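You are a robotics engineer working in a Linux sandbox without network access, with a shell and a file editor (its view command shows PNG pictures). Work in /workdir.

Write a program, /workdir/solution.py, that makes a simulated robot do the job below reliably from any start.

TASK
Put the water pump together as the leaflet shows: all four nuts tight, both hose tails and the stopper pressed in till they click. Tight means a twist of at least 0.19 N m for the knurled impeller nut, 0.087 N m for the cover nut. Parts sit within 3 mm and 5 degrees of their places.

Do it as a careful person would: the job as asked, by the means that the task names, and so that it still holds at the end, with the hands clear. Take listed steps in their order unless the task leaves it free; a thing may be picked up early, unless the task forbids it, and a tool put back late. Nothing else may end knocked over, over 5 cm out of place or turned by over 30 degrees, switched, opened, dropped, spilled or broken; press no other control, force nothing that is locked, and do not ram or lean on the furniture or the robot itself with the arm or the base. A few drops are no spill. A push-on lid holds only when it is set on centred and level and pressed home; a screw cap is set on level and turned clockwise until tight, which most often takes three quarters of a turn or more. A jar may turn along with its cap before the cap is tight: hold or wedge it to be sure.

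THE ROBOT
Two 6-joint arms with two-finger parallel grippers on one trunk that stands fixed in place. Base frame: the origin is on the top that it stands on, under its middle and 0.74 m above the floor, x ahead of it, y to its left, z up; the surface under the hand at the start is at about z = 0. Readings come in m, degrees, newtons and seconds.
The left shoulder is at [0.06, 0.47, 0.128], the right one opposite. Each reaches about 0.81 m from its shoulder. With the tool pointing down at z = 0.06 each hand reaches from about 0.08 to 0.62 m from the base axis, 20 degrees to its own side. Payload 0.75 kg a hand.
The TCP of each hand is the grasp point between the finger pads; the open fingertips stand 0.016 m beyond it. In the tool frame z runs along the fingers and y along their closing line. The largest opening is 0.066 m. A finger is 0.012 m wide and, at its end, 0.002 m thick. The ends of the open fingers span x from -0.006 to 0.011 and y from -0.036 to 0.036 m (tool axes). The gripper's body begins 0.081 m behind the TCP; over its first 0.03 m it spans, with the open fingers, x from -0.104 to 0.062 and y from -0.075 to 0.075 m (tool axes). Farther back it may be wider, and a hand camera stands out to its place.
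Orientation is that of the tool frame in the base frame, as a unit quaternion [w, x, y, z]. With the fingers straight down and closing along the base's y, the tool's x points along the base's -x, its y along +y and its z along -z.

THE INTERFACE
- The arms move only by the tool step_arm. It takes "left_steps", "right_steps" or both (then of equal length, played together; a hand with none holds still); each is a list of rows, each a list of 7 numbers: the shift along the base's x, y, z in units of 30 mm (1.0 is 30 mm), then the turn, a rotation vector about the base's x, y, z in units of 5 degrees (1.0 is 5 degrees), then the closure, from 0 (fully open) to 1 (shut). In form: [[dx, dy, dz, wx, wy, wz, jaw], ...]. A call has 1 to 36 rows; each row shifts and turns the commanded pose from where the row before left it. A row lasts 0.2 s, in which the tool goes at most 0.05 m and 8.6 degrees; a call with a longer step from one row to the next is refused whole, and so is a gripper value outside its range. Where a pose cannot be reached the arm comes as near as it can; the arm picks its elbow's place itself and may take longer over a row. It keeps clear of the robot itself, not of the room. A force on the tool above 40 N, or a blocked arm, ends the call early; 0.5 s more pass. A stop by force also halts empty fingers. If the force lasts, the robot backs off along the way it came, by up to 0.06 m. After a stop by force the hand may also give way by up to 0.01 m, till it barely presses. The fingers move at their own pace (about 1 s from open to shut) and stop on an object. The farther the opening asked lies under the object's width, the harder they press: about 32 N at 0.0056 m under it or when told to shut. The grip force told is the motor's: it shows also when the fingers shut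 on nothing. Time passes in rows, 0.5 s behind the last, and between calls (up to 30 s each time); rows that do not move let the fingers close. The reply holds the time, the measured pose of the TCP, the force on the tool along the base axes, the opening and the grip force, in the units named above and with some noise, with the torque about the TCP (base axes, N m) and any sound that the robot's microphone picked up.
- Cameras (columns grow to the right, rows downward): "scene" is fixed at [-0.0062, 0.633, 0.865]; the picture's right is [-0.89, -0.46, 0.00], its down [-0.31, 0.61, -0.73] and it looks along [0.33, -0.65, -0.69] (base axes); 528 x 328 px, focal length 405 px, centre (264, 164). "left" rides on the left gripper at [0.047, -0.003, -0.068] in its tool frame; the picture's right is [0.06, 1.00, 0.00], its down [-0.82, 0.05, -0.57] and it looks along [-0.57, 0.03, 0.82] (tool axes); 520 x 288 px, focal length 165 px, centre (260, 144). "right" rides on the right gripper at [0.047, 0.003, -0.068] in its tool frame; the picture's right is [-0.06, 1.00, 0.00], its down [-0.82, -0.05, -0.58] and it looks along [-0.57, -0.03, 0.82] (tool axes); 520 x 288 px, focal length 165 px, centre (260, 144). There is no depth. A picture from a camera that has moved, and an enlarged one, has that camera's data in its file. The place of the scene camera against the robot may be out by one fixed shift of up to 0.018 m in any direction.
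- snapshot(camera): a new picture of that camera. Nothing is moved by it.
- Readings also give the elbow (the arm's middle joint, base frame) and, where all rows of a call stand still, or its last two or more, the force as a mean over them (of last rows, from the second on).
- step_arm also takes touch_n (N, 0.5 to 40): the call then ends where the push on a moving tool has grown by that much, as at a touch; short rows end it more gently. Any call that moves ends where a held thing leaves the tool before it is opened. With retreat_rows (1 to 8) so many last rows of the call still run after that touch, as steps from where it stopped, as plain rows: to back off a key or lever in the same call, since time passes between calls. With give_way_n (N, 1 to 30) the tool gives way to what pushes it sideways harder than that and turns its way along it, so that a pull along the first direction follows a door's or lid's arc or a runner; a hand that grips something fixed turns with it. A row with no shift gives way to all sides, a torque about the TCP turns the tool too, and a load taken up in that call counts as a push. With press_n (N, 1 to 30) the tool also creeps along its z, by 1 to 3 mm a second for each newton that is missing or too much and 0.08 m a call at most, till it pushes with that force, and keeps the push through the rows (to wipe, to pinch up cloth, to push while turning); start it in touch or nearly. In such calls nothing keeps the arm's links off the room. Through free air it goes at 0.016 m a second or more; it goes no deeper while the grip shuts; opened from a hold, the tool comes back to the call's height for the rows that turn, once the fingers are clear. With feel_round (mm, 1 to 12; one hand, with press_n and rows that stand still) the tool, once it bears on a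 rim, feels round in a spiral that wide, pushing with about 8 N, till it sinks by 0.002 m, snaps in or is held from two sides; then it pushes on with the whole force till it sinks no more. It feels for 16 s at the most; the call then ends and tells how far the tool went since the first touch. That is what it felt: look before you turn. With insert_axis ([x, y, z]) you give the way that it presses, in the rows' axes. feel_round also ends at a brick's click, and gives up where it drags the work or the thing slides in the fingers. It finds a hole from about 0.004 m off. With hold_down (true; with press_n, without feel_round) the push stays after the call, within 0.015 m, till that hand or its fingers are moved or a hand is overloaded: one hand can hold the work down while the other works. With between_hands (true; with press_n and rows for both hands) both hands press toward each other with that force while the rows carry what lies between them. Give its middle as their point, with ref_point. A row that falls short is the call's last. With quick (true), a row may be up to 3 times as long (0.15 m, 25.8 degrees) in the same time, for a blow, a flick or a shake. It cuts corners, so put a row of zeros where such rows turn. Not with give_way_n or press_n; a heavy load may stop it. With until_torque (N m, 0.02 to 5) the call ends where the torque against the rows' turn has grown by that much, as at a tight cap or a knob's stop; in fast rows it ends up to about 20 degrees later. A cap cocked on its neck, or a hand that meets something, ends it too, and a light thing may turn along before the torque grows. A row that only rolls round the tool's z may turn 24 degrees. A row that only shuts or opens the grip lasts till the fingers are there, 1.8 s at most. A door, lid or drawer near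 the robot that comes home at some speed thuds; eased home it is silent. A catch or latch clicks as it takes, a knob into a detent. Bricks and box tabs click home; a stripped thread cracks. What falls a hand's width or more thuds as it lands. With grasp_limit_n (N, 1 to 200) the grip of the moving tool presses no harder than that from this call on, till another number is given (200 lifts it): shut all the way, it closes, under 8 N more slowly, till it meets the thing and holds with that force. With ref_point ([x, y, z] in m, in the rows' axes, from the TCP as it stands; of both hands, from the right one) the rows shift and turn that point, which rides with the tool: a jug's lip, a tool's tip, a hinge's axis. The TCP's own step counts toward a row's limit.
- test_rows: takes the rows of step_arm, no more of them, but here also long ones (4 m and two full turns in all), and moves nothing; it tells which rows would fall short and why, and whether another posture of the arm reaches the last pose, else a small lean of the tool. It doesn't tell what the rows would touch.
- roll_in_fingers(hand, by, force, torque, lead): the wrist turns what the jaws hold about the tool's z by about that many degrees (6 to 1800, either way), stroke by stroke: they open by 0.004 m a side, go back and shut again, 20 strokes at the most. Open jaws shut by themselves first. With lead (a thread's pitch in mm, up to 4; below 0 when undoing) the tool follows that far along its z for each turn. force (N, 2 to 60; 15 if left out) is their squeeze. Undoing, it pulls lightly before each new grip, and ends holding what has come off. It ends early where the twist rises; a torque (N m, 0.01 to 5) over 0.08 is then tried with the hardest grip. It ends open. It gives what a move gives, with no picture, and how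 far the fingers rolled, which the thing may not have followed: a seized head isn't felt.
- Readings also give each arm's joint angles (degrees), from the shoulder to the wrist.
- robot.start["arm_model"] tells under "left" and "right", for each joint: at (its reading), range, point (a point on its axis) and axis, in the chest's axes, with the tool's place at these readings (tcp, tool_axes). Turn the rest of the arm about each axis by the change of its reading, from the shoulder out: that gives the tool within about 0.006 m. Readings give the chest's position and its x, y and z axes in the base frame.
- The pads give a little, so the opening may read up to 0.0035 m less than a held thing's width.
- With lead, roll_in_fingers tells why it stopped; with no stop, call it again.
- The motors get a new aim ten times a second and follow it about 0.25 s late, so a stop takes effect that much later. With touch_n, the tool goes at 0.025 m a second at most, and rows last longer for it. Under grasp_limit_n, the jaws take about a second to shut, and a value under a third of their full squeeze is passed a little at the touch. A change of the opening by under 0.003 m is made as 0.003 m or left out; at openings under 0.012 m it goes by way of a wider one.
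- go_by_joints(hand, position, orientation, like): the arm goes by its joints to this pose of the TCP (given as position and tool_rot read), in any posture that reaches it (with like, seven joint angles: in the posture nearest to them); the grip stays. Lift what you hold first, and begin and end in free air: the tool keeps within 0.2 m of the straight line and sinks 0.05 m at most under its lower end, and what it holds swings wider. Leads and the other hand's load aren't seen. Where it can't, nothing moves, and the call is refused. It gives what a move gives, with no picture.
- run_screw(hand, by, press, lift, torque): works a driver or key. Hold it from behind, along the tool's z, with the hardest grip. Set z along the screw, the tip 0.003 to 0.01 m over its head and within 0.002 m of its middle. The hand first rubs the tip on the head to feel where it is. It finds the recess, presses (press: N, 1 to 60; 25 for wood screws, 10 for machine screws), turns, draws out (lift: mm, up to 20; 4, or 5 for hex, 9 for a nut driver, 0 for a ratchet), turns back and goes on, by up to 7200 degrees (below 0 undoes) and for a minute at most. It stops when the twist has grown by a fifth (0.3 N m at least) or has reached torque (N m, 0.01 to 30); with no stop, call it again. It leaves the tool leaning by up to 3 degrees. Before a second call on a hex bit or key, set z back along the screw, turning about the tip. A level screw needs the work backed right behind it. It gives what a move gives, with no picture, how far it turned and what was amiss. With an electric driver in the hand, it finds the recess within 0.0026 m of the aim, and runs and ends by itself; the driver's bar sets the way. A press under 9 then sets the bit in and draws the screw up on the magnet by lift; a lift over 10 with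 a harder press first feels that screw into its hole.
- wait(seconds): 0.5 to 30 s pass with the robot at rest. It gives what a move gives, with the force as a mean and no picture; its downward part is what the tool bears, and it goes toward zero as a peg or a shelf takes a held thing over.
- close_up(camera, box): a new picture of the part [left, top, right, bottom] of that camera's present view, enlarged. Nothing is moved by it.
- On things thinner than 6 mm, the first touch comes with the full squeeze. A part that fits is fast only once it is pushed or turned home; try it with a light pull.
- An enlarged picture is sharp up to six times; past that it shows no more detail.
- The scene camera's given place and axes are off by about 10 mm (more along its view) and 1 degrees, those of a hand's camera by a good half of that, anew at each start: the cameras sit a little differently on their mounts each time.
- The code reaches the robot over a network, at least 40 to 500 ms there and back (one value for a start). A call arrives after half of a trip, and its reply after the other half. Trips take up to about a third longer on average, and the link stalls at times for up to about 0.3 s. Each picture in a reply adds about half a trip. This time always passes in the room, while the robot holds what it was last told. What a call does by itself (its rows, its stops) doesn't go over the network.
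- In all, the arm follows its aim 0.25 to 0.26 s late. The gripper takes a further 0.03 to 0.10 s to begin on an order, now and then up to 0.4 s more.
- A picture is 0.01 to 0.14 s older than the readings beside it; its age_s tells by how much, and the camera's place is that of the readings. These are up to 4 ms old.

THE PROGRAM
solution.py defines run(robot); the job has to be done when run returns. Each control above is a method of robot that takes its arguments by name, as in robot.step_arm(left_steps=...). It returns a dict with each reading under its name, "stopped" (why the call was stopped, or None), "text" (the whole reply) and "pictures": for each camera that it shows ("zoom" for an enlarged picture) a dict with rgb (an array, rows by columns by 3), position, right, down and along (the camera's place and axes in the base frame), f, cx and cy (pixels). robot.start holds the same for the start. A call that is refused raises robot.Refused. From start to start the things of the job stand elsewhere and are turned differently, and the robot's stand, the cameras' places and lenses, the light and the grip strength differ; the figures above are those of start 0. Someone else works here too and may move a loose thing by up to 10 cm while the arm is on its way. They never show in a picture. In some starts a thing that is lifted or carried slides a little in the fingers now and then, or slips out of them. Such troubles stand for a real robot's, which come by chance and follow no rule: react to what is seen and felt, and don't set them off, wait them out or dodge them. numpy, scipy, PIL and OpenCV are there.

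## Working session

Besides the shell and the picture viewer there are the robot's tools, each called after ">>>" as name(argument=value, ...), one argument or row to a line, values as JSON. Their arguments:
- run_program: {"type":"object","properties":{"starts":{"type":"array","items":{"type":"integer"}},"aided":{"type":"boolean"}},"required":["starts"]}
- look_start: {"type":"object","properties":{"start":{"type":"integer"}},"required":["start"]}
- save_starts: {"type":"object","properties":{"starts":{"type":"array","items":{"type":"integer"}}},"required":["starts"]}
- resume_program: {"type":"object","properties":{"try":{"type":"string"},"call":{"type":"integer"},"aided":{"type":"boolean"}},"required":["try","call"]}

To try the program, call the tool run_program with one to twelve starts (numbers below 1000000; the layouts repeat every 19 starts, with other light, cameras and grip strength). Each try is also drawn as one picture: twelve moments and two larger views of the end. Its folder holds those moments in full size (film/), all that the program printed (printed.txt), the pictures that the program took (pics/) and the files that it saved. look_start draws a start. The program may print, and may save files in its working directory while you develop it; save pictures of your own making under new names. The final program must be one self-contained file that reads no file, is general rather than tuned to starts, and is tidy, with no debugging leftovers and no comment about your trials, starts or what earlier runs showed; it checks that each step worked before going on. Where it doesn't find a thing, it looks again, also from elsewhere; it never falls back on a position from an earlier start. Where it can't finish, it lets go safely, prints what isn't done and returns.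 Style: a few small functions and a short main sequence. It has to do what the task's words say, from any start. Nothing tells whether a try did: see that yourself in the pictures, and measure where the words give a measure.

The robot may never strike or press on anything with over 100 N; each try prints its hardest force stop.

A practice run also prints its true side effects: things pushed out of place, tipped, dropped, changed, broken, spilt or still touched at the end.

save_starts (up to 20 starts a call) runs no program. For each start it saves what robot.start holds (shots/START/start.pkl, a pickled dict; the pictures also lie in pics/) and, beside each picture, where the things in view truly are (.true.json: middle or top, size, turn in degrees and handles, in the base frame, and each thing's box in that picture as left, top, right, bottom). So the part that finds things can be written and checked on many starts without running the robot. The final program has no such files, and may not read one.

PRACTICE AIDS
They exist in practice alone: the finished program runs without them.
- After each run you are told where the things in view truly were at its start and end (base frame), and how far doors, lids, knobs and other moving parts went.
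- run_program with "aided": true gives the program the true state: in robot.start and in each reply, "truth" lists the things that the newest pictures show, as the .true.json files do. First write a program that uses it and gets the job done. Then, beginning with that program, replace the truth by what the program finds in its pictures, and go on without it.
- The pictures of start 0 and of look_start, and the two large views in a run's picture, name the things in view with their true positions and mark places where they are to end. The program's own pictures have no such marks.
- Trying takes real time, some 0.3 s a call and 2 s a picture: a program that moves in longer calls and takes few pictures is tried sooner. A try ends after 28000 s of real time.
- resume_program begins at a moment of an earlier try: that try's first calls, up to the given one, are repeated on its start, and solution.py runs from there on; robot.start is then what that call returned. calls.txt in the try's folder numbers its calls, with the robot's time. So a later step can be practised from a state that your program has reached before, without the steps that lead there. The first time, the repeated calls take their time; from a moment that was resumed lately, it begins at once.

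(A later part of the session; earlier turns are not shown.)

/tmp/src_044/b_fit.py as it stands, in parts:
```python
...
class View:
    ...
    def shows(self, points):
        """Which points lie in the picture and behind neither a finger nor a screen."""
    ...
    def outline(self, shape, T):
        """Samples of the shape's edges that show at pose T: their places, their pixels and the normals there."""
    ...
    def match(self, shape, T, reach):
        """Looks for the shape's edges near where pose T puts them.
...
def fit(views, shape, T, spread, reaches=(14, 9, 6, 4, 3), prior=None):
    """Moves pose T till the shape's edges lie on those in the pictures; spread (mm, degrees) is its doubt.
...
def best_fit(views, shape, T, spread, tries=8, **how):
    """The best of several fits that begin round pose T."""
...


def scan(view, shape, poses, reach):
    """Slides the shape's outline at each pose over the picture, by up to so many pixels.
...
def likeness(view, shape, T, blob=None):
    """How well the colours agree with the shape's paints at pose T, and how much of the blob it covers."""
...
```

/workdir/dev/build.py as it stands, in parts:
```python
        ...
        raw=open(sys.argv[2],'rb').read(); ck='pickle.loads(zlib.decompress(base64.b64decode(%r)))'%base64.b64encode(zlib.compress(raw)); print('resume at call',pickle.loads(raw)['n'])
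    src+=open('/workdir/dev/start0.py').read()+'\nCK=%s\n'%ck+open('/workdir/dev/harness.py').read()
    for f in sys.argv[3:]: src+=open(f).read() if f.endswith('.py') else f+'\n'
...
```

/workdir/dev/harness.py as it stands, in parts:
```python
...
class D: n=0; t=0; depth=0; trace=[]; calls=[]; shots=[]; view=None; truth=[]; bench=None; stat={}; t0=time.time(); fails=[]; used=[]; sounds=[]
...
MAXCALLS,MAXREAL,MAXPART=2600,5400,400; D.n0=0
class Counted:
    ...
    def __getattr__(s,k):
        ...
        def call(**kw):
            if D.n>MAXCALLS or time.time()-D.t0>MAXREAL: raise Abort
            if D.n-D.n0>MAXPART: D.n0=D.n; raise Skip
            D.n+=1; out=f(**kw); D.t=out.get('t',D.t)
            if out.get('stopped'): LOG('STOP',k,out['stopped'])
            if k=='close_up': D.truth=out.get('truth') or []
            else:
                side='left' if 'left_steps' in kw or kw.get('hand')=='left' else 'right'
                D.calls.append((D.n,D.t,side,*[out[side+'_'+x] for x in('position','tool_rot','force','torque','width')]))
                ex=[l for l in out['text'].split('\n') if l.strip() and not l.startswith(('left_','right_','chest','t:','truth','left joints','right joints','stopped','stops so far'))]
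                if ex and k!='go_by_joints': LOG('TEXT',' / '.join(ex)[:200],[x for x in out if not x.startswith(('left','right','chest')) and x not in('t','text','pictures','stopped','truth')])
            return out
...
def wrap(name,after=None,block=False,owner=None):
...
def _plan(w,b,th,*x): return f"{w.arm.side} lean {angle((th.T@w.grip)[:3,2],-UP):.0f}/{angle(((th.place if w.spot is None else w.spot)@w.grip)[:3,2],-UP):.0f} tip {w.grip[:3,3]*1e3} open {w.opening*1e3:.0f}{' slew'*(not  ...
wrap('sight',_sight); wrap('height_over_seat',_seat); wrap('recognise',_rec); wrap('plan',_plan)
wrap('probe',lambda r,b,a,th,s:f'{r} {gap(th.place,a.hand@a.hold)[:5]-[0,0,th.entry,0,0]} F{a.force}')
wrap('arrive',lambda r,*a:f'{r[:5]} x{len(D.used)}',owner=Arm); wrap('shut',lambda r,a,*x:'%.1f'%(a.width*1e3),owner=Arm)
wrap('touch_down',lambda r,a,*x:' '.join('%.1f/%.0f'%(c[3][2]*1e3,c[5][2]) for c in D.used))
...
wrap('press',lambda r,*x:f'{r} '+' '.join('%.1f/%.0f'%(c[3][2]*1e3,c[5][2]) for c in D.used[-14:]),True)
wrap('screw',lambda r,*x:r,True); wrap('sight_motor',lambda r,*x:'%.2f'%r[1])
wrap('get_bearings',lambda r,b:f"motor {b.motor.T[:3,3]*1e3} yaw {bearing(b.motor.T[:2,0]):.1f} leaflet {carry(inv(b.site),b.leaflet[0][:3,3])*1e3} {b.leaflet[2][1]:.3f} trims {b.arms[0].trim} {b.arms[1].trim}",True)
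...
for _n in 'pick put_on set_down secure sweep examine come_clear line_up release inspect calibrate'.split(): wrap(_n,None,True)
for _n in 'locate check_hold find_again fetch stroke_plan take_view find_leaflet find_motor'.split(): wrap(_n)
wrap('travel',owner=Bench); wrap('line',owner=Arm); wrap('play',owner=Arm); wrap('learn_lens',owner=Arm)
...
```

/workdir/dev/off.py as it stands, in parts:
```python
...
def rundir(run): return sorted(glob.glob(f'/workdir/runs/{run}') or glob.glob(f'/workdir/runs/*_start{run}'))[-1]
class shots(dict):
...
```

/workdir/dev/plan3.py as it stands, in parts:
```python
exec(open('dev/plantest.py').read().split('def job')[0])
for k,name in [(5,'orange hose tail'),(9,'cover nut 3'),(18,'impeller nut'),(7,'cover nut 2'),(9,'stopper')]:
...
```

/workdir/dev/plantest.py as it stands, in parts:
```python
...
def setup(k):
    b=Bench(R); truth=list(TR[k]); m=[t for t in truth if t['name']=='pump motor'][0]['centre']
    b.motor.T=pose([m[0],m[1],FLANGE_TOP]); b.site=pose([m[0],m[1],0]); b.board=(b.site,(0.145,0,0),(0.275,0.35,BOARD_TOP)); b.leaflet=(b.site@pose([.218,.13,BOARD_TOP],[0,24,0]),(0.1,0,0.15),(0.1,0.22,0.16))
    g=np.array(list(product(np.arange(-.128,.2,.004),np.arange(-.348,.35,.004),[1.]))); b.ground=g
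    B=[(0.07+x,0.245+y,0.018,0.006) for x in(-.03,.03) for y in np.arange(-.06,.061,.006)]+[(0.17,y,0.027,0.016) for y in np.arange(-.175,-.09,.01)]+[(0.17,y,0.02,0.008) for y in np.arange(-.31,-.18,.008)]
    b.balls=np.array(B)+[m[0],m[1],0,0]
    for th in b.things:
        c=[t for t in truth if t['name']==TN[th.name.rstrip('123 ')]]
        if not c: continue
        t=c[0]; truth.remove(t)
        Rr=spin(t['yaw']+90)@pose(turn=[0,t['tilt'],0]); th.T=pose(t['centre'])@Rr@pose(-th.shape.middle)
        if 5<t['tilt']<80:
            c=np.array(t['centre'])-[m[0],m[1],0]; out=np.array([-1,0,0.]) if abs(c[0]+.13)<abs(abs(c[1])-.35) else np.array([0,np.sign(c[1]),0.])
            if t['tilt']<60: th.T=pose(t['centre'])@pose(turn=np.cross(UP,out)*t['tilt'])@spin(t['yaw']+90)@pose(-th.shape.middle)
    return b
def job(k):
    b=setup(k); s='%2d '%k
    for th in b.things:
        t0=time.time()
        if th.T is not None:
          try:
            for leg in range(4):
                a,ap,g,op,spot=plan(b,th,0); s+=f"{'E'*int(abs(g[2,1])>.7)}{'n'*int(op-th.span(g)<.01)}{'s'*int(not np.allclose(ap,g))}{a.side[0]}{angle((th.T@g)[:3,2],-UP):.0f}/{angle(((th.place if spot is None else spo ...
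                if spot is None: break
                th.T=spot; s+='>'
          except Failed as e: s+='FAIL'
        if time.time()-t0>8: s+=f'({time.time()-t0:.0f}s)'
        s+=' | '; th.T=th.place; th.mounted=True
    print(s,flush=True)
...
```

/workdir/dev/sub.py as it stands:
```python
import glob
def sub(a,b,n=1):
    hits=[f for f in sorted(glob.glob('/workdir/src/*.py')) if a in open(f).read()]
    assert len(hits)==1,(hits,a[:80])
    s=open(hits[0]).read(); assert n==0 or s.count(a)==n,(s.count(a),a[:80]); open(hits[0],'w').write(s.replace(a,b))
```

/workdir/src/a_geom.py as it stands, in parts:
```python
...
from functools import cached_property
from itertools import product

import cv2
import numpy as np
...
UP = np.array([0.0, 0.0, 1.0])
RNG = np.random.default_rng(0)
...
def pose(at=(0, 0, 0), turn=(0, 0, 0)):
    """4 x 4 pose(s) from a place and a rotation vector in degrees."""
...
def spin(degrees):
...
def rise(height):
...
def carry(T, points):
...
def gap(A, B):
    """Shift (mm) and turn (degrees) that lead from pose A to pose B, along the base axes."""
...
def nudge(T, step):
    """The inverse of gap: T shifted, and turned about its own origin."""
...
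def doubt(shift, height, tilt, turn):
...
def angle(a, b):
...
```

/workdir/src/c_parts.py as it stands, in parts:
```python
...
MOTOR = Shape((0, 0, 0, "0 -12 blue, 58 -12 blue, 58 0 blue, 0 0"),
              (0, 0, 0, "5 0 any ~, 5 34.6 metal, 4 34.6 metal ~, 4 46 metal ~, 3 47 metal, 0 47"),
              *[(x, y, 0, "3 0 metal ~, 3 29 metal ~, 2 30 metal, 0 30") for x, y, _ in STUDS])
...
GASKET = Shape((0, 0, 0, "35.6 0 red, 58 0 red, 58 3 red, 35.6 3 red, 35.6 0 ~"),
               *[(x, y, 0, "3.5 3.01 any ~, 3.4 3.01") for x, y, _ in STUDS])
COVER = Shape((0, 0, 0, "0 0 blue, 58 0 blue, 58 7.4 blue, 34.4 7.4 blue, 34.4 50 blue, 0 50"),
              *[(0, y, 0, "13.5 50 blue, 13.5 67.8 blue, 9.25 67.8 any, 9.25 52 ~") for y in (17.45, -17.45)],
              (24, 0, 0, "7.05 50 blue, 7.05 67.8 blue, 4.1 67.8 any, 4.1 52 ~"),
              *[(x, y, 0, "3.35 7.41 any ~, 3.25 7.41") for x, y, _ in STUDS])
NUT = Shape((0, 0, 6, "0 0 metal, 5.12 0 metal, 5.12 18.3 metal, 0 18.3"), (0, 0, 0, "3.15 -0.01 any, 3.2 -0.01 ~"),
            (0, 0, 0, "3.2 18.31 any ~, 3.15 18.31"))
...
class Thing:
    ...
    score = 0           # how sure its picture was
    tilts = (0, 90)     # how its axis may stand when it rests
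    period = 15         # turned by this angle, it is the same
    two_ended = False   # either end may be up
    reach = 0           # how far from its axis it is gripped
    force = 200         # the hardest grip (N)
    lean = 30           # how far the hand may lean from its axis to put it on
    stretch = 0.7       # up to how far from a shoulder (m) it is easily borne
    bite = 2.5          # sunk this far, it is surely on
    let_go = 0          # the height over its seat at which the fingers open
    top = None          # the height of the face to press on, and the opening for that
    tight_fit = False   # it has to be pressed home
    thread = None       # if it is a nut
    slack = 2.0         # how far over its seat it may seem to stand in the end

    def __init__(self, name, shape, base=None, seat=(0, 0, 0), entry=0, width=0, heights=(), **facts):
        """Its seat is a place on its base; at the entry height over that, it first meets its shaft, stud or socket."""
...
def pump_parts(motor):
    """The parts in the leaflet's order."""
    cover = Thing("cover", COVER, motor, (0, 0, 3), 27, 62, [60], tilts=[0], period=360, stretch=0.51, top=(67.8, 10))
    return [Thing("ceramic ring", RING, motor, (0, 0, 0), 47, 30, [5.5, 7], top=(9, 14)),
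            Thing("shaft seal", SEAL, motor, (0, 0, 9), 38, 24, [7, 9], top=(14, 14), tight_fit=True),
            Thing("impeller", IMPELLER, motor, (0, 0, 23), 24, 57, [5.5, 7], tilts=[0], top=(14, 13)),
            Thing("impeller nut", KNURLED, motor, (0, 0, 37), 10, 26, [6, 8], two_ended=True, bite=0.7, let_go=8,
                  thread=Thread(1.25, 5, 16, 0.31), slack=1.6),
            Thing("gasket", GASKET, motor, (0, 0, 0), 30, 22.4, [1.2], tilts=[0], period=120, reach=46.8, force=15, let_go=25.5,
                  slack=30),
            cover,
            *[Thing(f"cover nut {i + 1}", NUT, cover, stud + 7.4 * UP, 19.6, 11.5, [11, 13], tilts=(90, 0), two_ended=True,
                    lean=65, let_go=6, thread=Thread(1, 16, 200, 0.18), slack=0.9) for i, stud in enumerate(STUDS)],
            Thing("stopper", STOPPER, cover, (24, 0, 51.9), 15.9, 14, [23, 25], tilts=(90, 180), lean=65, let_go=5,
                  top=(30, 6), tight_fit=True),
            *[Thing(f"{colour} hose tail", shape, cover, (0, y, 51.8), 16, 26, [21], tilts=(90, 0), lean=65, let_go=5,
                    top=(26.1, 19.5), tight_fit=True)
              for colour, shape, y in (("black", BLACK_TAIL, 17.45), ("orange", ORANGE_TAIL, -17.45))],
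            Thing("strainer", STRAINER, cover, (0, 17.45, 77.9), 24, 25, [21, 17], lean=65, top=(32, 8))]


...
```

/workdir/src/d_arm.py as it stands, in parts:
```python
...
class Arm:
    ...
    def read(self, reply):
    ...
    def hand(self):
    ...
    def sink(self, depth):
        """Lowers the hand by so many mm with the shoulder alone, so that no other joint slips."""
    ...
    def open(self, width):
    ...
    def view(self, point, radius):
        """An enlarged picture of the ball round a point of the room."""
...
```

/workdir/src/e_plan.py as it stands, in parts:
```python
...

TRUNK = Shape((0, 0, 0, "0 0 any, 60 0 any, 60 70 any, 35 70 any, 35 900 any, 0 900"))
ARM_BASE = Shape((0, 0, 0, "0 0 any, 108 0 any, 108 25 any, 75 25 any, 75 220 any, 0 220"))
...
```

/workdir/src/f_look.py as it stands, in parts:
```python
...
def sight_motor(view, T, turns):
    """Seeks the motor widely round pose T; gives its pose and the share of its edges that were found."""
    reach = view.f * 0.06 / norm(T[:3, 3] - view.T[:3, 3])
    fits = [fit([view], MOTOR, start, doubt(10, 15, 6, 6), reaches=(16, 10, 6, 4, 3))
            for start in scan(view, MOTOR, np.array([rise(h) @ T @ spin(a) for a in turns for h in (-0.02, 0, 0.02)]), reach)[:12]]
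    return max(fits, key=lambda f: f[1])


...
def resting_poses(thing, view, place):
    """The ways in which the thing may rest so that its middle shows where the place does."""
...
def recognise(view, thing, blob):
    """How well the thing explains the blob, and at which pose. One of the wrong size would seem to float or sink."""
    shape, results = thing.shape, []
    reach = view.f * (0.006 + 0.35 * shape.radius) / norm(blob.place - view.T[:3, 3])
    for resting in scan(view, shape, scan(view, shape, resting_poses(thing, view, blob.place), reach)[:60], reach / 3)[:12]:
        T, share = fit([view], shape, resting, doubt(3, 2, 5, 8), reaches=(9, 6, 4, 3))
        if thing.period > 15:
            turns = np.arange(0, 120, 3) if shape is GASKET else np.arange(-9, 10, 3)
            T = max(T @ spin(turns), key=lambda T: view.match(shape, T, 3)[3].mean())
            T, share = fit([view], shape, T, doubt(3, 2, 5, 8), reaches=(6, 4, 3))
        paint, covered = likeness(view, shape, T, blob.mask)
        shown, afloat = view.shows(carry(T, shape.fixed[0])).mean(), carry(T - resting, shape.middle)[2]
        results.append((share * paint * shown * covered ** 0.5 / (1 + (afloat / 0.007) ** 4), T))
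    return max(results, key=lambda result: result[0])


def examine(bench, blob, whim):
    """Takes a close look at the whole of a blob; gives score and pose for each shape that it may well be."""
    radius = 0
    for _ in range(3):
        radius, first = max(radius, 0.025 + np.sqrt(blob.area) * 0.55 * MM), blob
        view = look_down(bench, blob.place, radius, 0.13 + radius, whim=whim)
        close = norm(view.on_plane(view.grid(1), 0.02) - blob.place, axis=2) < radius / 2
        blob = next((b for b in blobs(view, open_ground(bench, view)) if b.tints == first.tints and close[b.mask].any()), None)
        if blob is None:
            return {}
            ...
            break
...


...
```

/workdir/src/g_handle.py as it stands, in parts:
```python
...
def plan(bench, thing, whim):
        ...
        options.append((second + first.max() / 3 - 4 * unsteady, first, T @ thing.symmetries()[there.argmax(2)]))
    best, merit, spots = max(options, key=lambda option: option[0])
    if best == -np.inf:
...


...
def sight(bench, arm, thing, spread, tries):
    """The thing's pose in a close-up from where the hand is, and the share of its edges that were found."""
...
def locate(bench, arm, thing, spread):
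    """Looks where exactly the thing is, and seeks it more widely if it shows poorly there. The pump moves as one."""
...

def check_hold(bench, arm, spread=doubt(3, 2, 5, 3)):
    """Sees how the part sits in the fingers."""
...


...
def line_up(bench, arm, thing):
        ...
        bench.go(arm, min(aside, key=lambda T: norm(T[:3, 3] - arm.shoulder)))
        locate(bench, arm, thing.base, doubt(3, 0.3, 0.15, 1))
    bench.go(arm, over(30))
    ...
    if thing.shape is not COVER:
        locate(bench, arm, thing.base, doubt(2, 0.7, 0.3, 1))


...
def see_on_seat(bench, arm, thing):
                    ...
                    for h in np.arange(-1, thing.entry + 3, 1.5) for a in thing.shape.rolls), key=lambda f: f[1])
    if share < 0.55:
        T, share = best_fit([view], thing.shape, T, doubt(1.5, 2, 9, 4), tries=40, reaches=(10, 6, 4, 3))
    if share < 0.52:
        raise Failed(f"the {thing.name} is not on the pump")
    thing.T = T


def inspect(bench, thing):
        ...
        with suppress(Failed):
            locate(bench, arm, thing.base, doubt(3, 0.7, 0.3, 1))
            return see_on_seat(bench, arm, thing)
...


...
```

View /tmp/v.png

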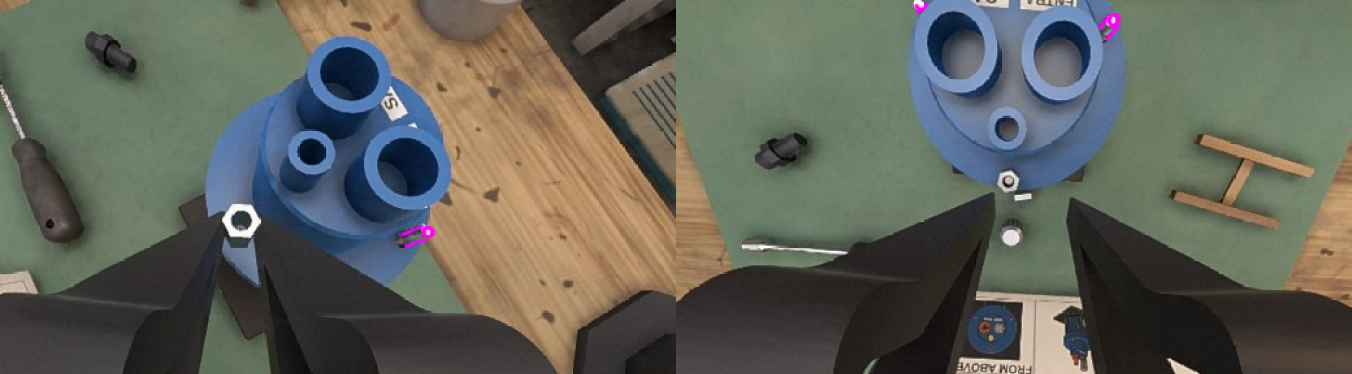

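```bash
cd /workdir && grep -h -B1 -E "height_over_seat . cover 0" runs/044_start{47,40,45,41,39}/trace.txt | sed -E 's/ +/ /g' | cut -c1-70 | paste - - - ; cat > /tmp/a.py <<'E'
exec(open('dev/off.py').read())
import re
for s in (47,40,45,41,39):
    S=shots(str(s)); T=open(rundir(str(s))+'/trace.txt').read().split('\n'); on=False; out=[]
    for l in T:
        if '#### cover nut 1' in l: on=True
        m=re.match(r' *(\d+) +sight (.) cover 24',l)
        if m and on and len(out)<9:
            v=S[int(m[1])]; T0,sh=v.rec['fits']['COVER']
            old=[x for x in v.screens if x[0] is NUT]
            M=T0@rise(-.003)
            v.screens=old+[(COVER,T0),(GASKET,M)]
            T1,s1=best_fit([v],MOTOR,M,doubt(1.2,.1,.05,.3),tries=16,reaches=(6,4,3))
            out.append(f'{m[1]}{m[2]} n{len(v.outline(MOTOR,T1)[0])} {s1:.2f}{np.round(gap(M,T1)[[0,1,5]],1)}')
    print(s,' '.join(out))
E
OMP_NUM_THREADS=1 python3 /tmp/a.py | sed -E 's/ +/ /g; s/\[ /[/g'
```

```text
 610 sight l motor 24 0.93 [-0.5 0.1 0.1 0. 0. ] 	 611 height_over_seat l cover 0.82 [-0. 1.2 0.2 -0. -0. ] true[-2 -2 0	--
 793 sight r motor 24 0.90 [ 0.9 0.2 0.4 -0. 0.1] 	 794 height_over_seat r cover 0.77 [-0.4 0.9 0.1 0.2 -0. ] true[3 1 0]	--
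1007 sight l motor 24 0.91 [-0.3 -0.9 -0. -0. 0. ] 	1008 height_over_seat l cover 0.81 [-0.4 0.9 0.1 -0.1 -0.2] true[7 0 0	--
 543 sight l motor 24 0.84 [-1.1 -0.2 -0.8 0.1 -0.1] 	 544 height_over_seat l cover 0.75 [-0.4 0.4 0.9 0. 0. ] true[-2 -4 0]	--
 769 sight l motor 24 0.91 [ 1.2 -1.6 0.2 -0. 0. ] 	 770 height_over_seat l cover 0.82 [-0.8 0.7 0.2 -0.1 -0. ] true[-1 1 	
47 661l n52 0.85[0.3 -1.3 -0. ] 709l n45 0.80[0.4 -0.9 0. ] 713l n44 0.94[0.2 -1.3 0. ] 851l n45 0.76[0.3 -0.9 0. ] 893l n66 0.78[-0. -0.9 -0. ] 931l n62 0.70[-0.1 -0.2 0. ] 935l n32 0.85[-0.1 -0.9 -0. ] 949l n52 0.78[-0.2 -0.8 -0.1] 953l n33 0.77[-0.1 -1. 0. ]
40 834r n89 0.66[0.9 -0.6 0.1] 894r n87 0.67[0.7 -0.9 0.1] 898r n0 0.00[0. 0. 0.] 982r n72 0.70[0.4 1. -0.1] 986r n41 0.75[-0.3 1.4 -0.1] 1057r n97 0.56[0.7 0.8 -0. ] 1074r n70 0.78[-0.3 1.5 -0.3] 1103r n64 0.79[-0.6 1.2 0. ] 1107r n5 0.24[0. 0.1 -0. ]
45 1024r n109 0.67[0.8 -0.8 0.1] 1043l n69 0.83[0.8 0. 0. ] 1047l n55 0.88[0.9 -0.7 0. ] 1212l n95 0.75[1.1 0. -0.2] 1216l n76 0.83[1.1 -0.1 -0.4] 1272l n114 0.80[1.1 0.2 -0.3] 1276l n60 0.86[1.1 0.1 0. ] 1376l n106 0.79[1. -0.1 -0.3] 1419l n68 0.77[1.1 0. -0.3]
41 575r n74 0.66[1.4 -1. 0.1] 609l n62 0.85[1. 0. 0.] 613l n27 0.89[0.8 -1. -0. ] 659l n65 0.84[1.1 0.3 -0. ] 663l n48 0.90[0.9 -0.5 0.1] 968l n47 0.76[0.7 -0.1 0. ] 993l n75 0.86[0.6 0.1 0.1] 997l n40 0.81[0.7 -0.1 0. ]
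39 788r n83 0.76[1.2 -1.2 0.1] 945l n116 0.78[1.1 -0.5 0. ] 949l n34 0.89[0.8 -0.5 -0. ] 960l n116 0.81[1.2 -0.4 -0. ] 964l n26 0.97[0.8 -0.5 -0. ] 973l n113 0.79[1.2 -0.5 -0.1] 977l n31 0.92[0.8 -0.4 -0. ] 988l n117 0.79[1.2 -0.4 0. ] 992l n24 0.92[0.7 -0.5 -0. ]
```

```bash
cd /workdir && cat > /tmp/e.py <<'E'
exec(open('dev/sub.py').read())
sub('''    if share < 0.55:
        T, share = best_fit([view], thing.shape, T, doubt(1.5, 2, 9, 4), tries=40, reaches=(10, 6, 4, 3))
''','''    for _ in range(3):
        if share < 0.6:
            T, share = best_fit([view], thing.shape, T, doubt(1.5, 2, 8, 4), tries=25, reaches=(10, 6, 4, 3))
''')
sub('''    if share < 0.52:
''','''    if share < 0.5 or norm(gap(thing.place, T)[:2]) > 6:
''')
sub('''def check_hold(bench''','''def locate_base(bench, arm, thing, spread=doubt(3, 0.7, 0.3, 1)):
    """Looks where the part's seat is. The cover shows better than the studs, but has some play on them."""
    locate(bench, arm, thing.landmark or thing.base, spread)
    if thing.landmark:
        T, share = sight(bench, arm, thing.base, doubt(1.2, 0.1, 0.05, 0.3), 16)
        thing.base.T = T if share > 0.55 else thing.base.T


def check_hold(bench''')
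sub('locate(bench, arm, thing.base, doubt(3, 0.3, 0.15, 1))','locate_base(bench, arm, thing, doubt(3, 0.3, 0.15, 1))')
sub('locate(bench, arm, thing.base, doubt(2, 0.7, 0.3, 1))','locate_base(bench, arm, thing)',2)
sub('locate(bench, arm, thing.base, doubt(3, 0.7, 0.3, 1))','locate_base(bench, arm, thing)')
sub('''NUT, cover, stud + 7.4 * UP, 19.6, 11.5, [11, 13], tilts=(90, 0), two_ended=True,
                    lean=65, let_go=6,''','''NUT, motor, stud + 10.4 * UP, 19.6, 11.5, [11, 13], tilts=(90, 0), two_ended=True,
                    landmark=cover, lean=65, let_go=6,''')
sub('''    bite = 2.5 ''','''    landmark = None     # what shows where its base is, if that is hidden
    bite = 2.5 ''')
sub('''    return max(results, key=lambda result: result[0])


def examine''','''    return max(results, key=lambda result: result[0])


def examine''')
s=open('dev/harness.py').read()
s=s.replace("wrap('height_over_seat',_seat)","wrap('see_on_seat',_seat)")
s=s.replace("wrap('arrive',lambda r,*a:f'{r[:5]} x{len(D.used)}',owner=Arm)","wrap('arrive',lambda r,a,T,p=np.eye(4),*x:f'{gap(a.hand@p,T@p)[:3]} x{len(D.used)}',owner=Arm)")
s=s.replace("""wrap('screw',lambda r,*x:r,True)""","""wrap('screw',lambda r,*x:f'{r} z '+' '.join('%.0f'%(c[3][2]*1e3) for c in D.used[::3]),True); wrap('stroke_plan',lambda r,*x:f'{r[0].side} lean {angle(r[1][:3,2],-UP):.0f} stroke {r[2]}'); wrap('press_plan',lambda r,*x:f'{r[0].side} lean {angle(r[1][:3,2],-UP):.0f}')""")
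s=s.replace("fetch stroke_plan take_view","fetch turn take_view")
s=s.replace("[x for x in out if not x.startswith(('left','right','chest')) and x not in('t','text','pictures','stopped','truth')])","'')")
s=s.replace("if ex and k!='go_by_joints'","if k=='go_by_joints': D.stat['anchor']=D.stat.get('anchor',0)+1\n                if ex and k!='go_by_joints'")
open('dev/harness.py','w').write(s)
s=open('dev/plantest.py').read()
s=s.replace("b.ground=g\n","w=np.array(list(product(np.arange(.07-m[0],-.134,.004),np.arange(-.348,.35,.004),[-1.]))); b.ground=np.r_[g,w]\n")
s=s.replace("th.T=spot; s+='>'","th.T=spot; s+='>' if th.shape is not COVER else '>%d,%d>'%tuple(spot[:2,3]*100)")
open('dev/plantest.py','w').write(s)
E
python3 /tmp/e.py && sed -n '/^def recognise/,/^def examine/p' src/f_look.py | head -20 >/dev/null; time OMP_NUM_THREADS=1 python3 dev/plantest.py 1 3 5 9 16 7 2 13
```

```text
 3 l15/15 | l0/0 | l15/15 | l15/15 | l0/0 | r0/0>12,2>l15/15 | l30/60 | l45/45 | r45/45 | r30/60 | l45/45 | l33/60 | l15/15 | 
 1 l0/0 | l15/15 | l15/15 | l15/15 | l0/0 | r0/0>12,-2>l15/15 | r30/60 | r30/60 |  | Er0/0>r45/45 | l33/60 | r30/60 | l30/30 | 
 5 l15/15 | l30/30 | l10/30 | l15/15 | l0/0 | r11/0>13,1>l15/15 | r30/60 | r30/60 | r45/45 | r45/45 | l30/60 | Esl45/0>l45/45 | l15/15 | 
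 9 l0/0 | l20/15 | l0/0 | l30/30 | l0/0 | r10/0>13,1>l15/15 | l45/45 | r45/45>l15/15 | sl45/45 | sl45/45>l45/45 | r30/60 | r30/60 | l15/15 | 
16 l0/0 | l15/15 | l9/15 | l15/15 | l0/0 | r11/0>13,1>l15/15 | l45/45 | r30/60 | r45/45 | Er15/30>l45/45 | El15/45>r45/45(16s) | r33/60 | l28/60 | 
 2 r15/15 | r15/15 | r30/30 | r0/0 | r30/30 | r10/0 | r30/60 | l30/60 |  | Er45/0>r45/45 | r25/45 | r30/60 | r30/60 | 
 7 l0/0 | l15/15 | l15/15 | r15/15 | l0/0 | r15/15 | r45/45 | nr45/45>l15/15(38s) | r45/45 | r45/45 | r15/15>r45/45 | r30/60 | l30/60 | 
13 r15/15 | l0/0 | l0/0 | l15/15 | l0/0 | r15/15>8,10>l15/15 | r30/60 | r30/60 | r45/45 | r45/45 | Er15/15>r45/45(8s) | r45/45 | l15/15 | 
real	1m26.502s
user	2m48.562s
sys	0m0.630s
```

```bash
cd /workdir && cat > /tmp/e.py <<'E'
exec(open('dev/sub.py').read())
s=open('src/f_look.py').read()
a,b=s.index('def recognise'),s.index('def examine')
s=s[:a]+'''def rate(view, thing, blob, resting, start):
    """Fits the thing to the blob; gives its score and pose. One of the wrong size would seem to float or sink."""
    shape = thing.shape
    T, share = fit([view], shape, start, doubt(3, 2, 5, 8), reaches=(9, 6, 4, 3))
    if thing.period > 15:
        turns = np.arange(0, 120, 3) if shape is GASKET else np.arange(-9, 10, 3)
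        T = max(T @ spin(turns), key=lambda T: view.match(shape, T, 3)[3].mean())
        T, share = fit([view], shape, T, doubt(3, 2, 5, 8), reaches=(6, 4, 3))
    paint, covered = likeness(view, shape, T, blob.mask)
    shown, afloat = view.shows(carry(T, shape.fixed[0])).mean(), carry(T - resting, shape.middle)[2]
    return share * paint * shown * covered ** 0.5 / (1 + (afloat / 0.007) ** 4), T, resting


def recognise(view, thing, blob):
    """How well the thing explains the blob, and at which pose."""
    reach = view.f * (0.006 + 0.35 * thing.shape.radius) / norm(blob.place - view.T[:3, 3])
    poses = scan(view, thing.shape, scan(view, thing.shape, resting_poses(thing, view, blob.place), reach)[:60], reach / 3)
    best = max((rate(view, thing, blob, T, T) for T in poses[:12]), key=itemgetter(0))
    for _ in range(25):
        if 0.2 < best[0] < 0.6:
            best = max(best, rate(view, thing, blob, best[2], nudge(best[1], RNG.normal(size=6) * doubt(1.5, 1, 5, 5))), key=itemgetter(0))
    return best[:2]


'''+s[b:]
open('src/f_look.py','w').write(s)
sub('from itertools import product\n','from itertools import product\nfrom operator import itemgetter\n')
import re,glob
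for f in glob.glob('src/*.py'):
    s=open(f).read(); s=s.replace('key=lambda f: f[1]','key=itemgetter(1)').replace('key=lambda option: option[0]','key=itemgetter(0)'); open(f,'w').write(s)
sub('"0 0 any, 60 0 any, 60 70 any,','"0 0 any, 68 0 any, 68 70 any,')
E
python3 /tmp/e.py; cat dev/evalfind.py | head -40; cat dev/repfind.py
```

```text
exec(open('dev/off.py').read())
exec(open('dev/dbg.py').read().split('class Counted')[0])
class R: start=START0
TN={'ceramic ring':'ceramic seal ring','shaft seal':'sprung shaft seal','impeller':'brass impeller','impeller nut':'knurled impeller nut','gasket':'pump gasket','cover':'pump cover','cover nut 1':'cover nut','black hose tail':'black hose tail','orange hose tail':'orange hose tail','stopper':'priming stopper','strainer':'inlet strainer'}
def job(r):
    d,V=survey_data(r); b=Bench(R); b.motor.T=d['motor']; b.site=pose(d['motor'][:3,3]*[1,1,0])@spin(bearing(d['motor'][:2,0])); out=[]; tiles=[]
    b.leaflet=(b.site,(0.318,0.13,0.15),(0.1,0.215,0.15))
    for vi,v in enumerate(V):
        if v.kind=='tile':
            t0=time.time(); free=open_ground(b,v); note_board(b,v,free); B=[x for x in blobs(v,free) if angle(v.T[:3,3]-x[1],UP)<55 and suspects(b,v,x)]
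            tiles.append((vi,[(x[0],x[1]) for x in B],time.time()-t0))
        if v.kind!='near' or v.of['name']=='nut driver': continue
        c=np.array(v.of['centre']); rad=max(v.of['size'])/2
        if angle(v.T[:3,3]-c,UP)>45 or not v.shows(c+ray(np.arange(0,360,45))*rad).all(): continue
        t0=time.time(); B=[x for x in blobs(v,open_ground(b,v)) if norm((x[1]-c)[:2])<rad+0.008]; v.screens=b.solids()
        if not B: out.append(dict(r=r,vi=vi,of=v.of,res=None)); continue
        res={t.name:recognise(v,t,B[0]) for t in suspects(b,v,B[0]) if t.name in TN}
        out.append(dict(r=r,vi=vi,of=v.of,res=res,area=B[0][0],dt=time.time()-t0))
    truth={(t['name'],tuple(t['centre'])):t for v in V if v.truth for t in v.truth if t['name'] in TN.values() or t['name']=='nut driver'}
    allb=[(vi,*x) for vi,B,_ in tiles for x in B]; miss=[k for k,t in truth.items() if not any(norm((x[2]-k[1])[:2])<max(t['size'])/2+.01 for x in allb)]
    false=[x for x in allb if not any(norm((x[2]-k[1])[:2])<max(t['size'])/2+.03 for k,t in truth.items())]
    print(r,'board',np.array([np.array(b.board[1])-b.board[2],np.array(b.board[1])+b.board[2]])[:,:2].ravel()*1e3,'blobs',len(allb),'false',len(false),'missed',miss,'t',round(np.mean([t[2] for t in tiles]),2),flush=True)
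    return out
if __name__=='__main__':
    cv2.setNumThreads(1)
    from multiprocessing import Pool
    O=sum(Pool(2).map(job,RUNS,1),[]); pickle.dump(O,open('/tmp/O.pkl','wb'))
__name__='x'; exec(open('dev/evalfind.py').read())
import collections
O=pickle.load(open('/tmp/O.pkl','rb')); K={t.name:t for t in Bench(R).things}; back={v:k for k,v in TN.items()}
by=collections.defaultdict(list); bad=[]
for o in O:
    n=back[o['of']['name']]
    if not o['res'] or n not in o['res']: print('none',o['r'],o['vi'],n); bad.append((o,None)); continue
    s,T=o['res'][n]; other=max([(x[0],k) for k,x in o['res'].items() if k!=n],default=(0,''))
    e=(carry(T,K[n].shape.middle)-o['of']['centre'])*1e3; tilt=angle(T[:3,2],UP); dt=tilt-o['of']['tilt']
    if K[n].two_ended: dt=min(tilt,180-tilt)-o['of']['tilt']
    by[n].append([s,other[0],e[2],abs(dt),o['dt']])
    if s<other[0]*1.2 or norm(e[:2])>11 or abs(e[2])>4 or abs(dt)>10 or s<.42: print(o['r'],o['vi'],n,round(s,2),'vs',round(other[0],2),other[1],e.round(0),round(dt)); bad.append((o,n))
print('score other ez dtilt time')
for n,L in by.items(): print(f'{n:12s}',len(L),np.median(L,0).round(2).tolist(),'min',np.min(L,0).round(2)[0])
ims=[]
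for o,n in bad[:15]:
    v=survey_data(o['r'])[1][o['vi']]; ims.append(label(draw(v,[(K[n].shape,o['res'][n][1])] if n else [])[:,110:410],f"{o['r'][-2:]} {o['vi']} {n}"))
if ims: sheet(ims,5,sc=0.9)
```

```bash
cd /workdir && cat > /tmp/x.py <<'E'
MAXREAL=3900; MAXPART=260
_run2=run
def run(robot):
    SKIP.update(['ceramic ring','shaft seal','impeller','impeller nut'])
    if int(robot.start['pictures']['scene']['rgb'].sum())%3: SKIP.update(['cover nut 1','cover nut 2','cover nut 3'])
    else: SKIP.add('cover nut 1')
    _run2(robot)
E
python3 dev/build.py dev - /tmp/x.py; python3 -m pyflakes solution.py 2>/dev/null | head
```

```text
1766 lines
```

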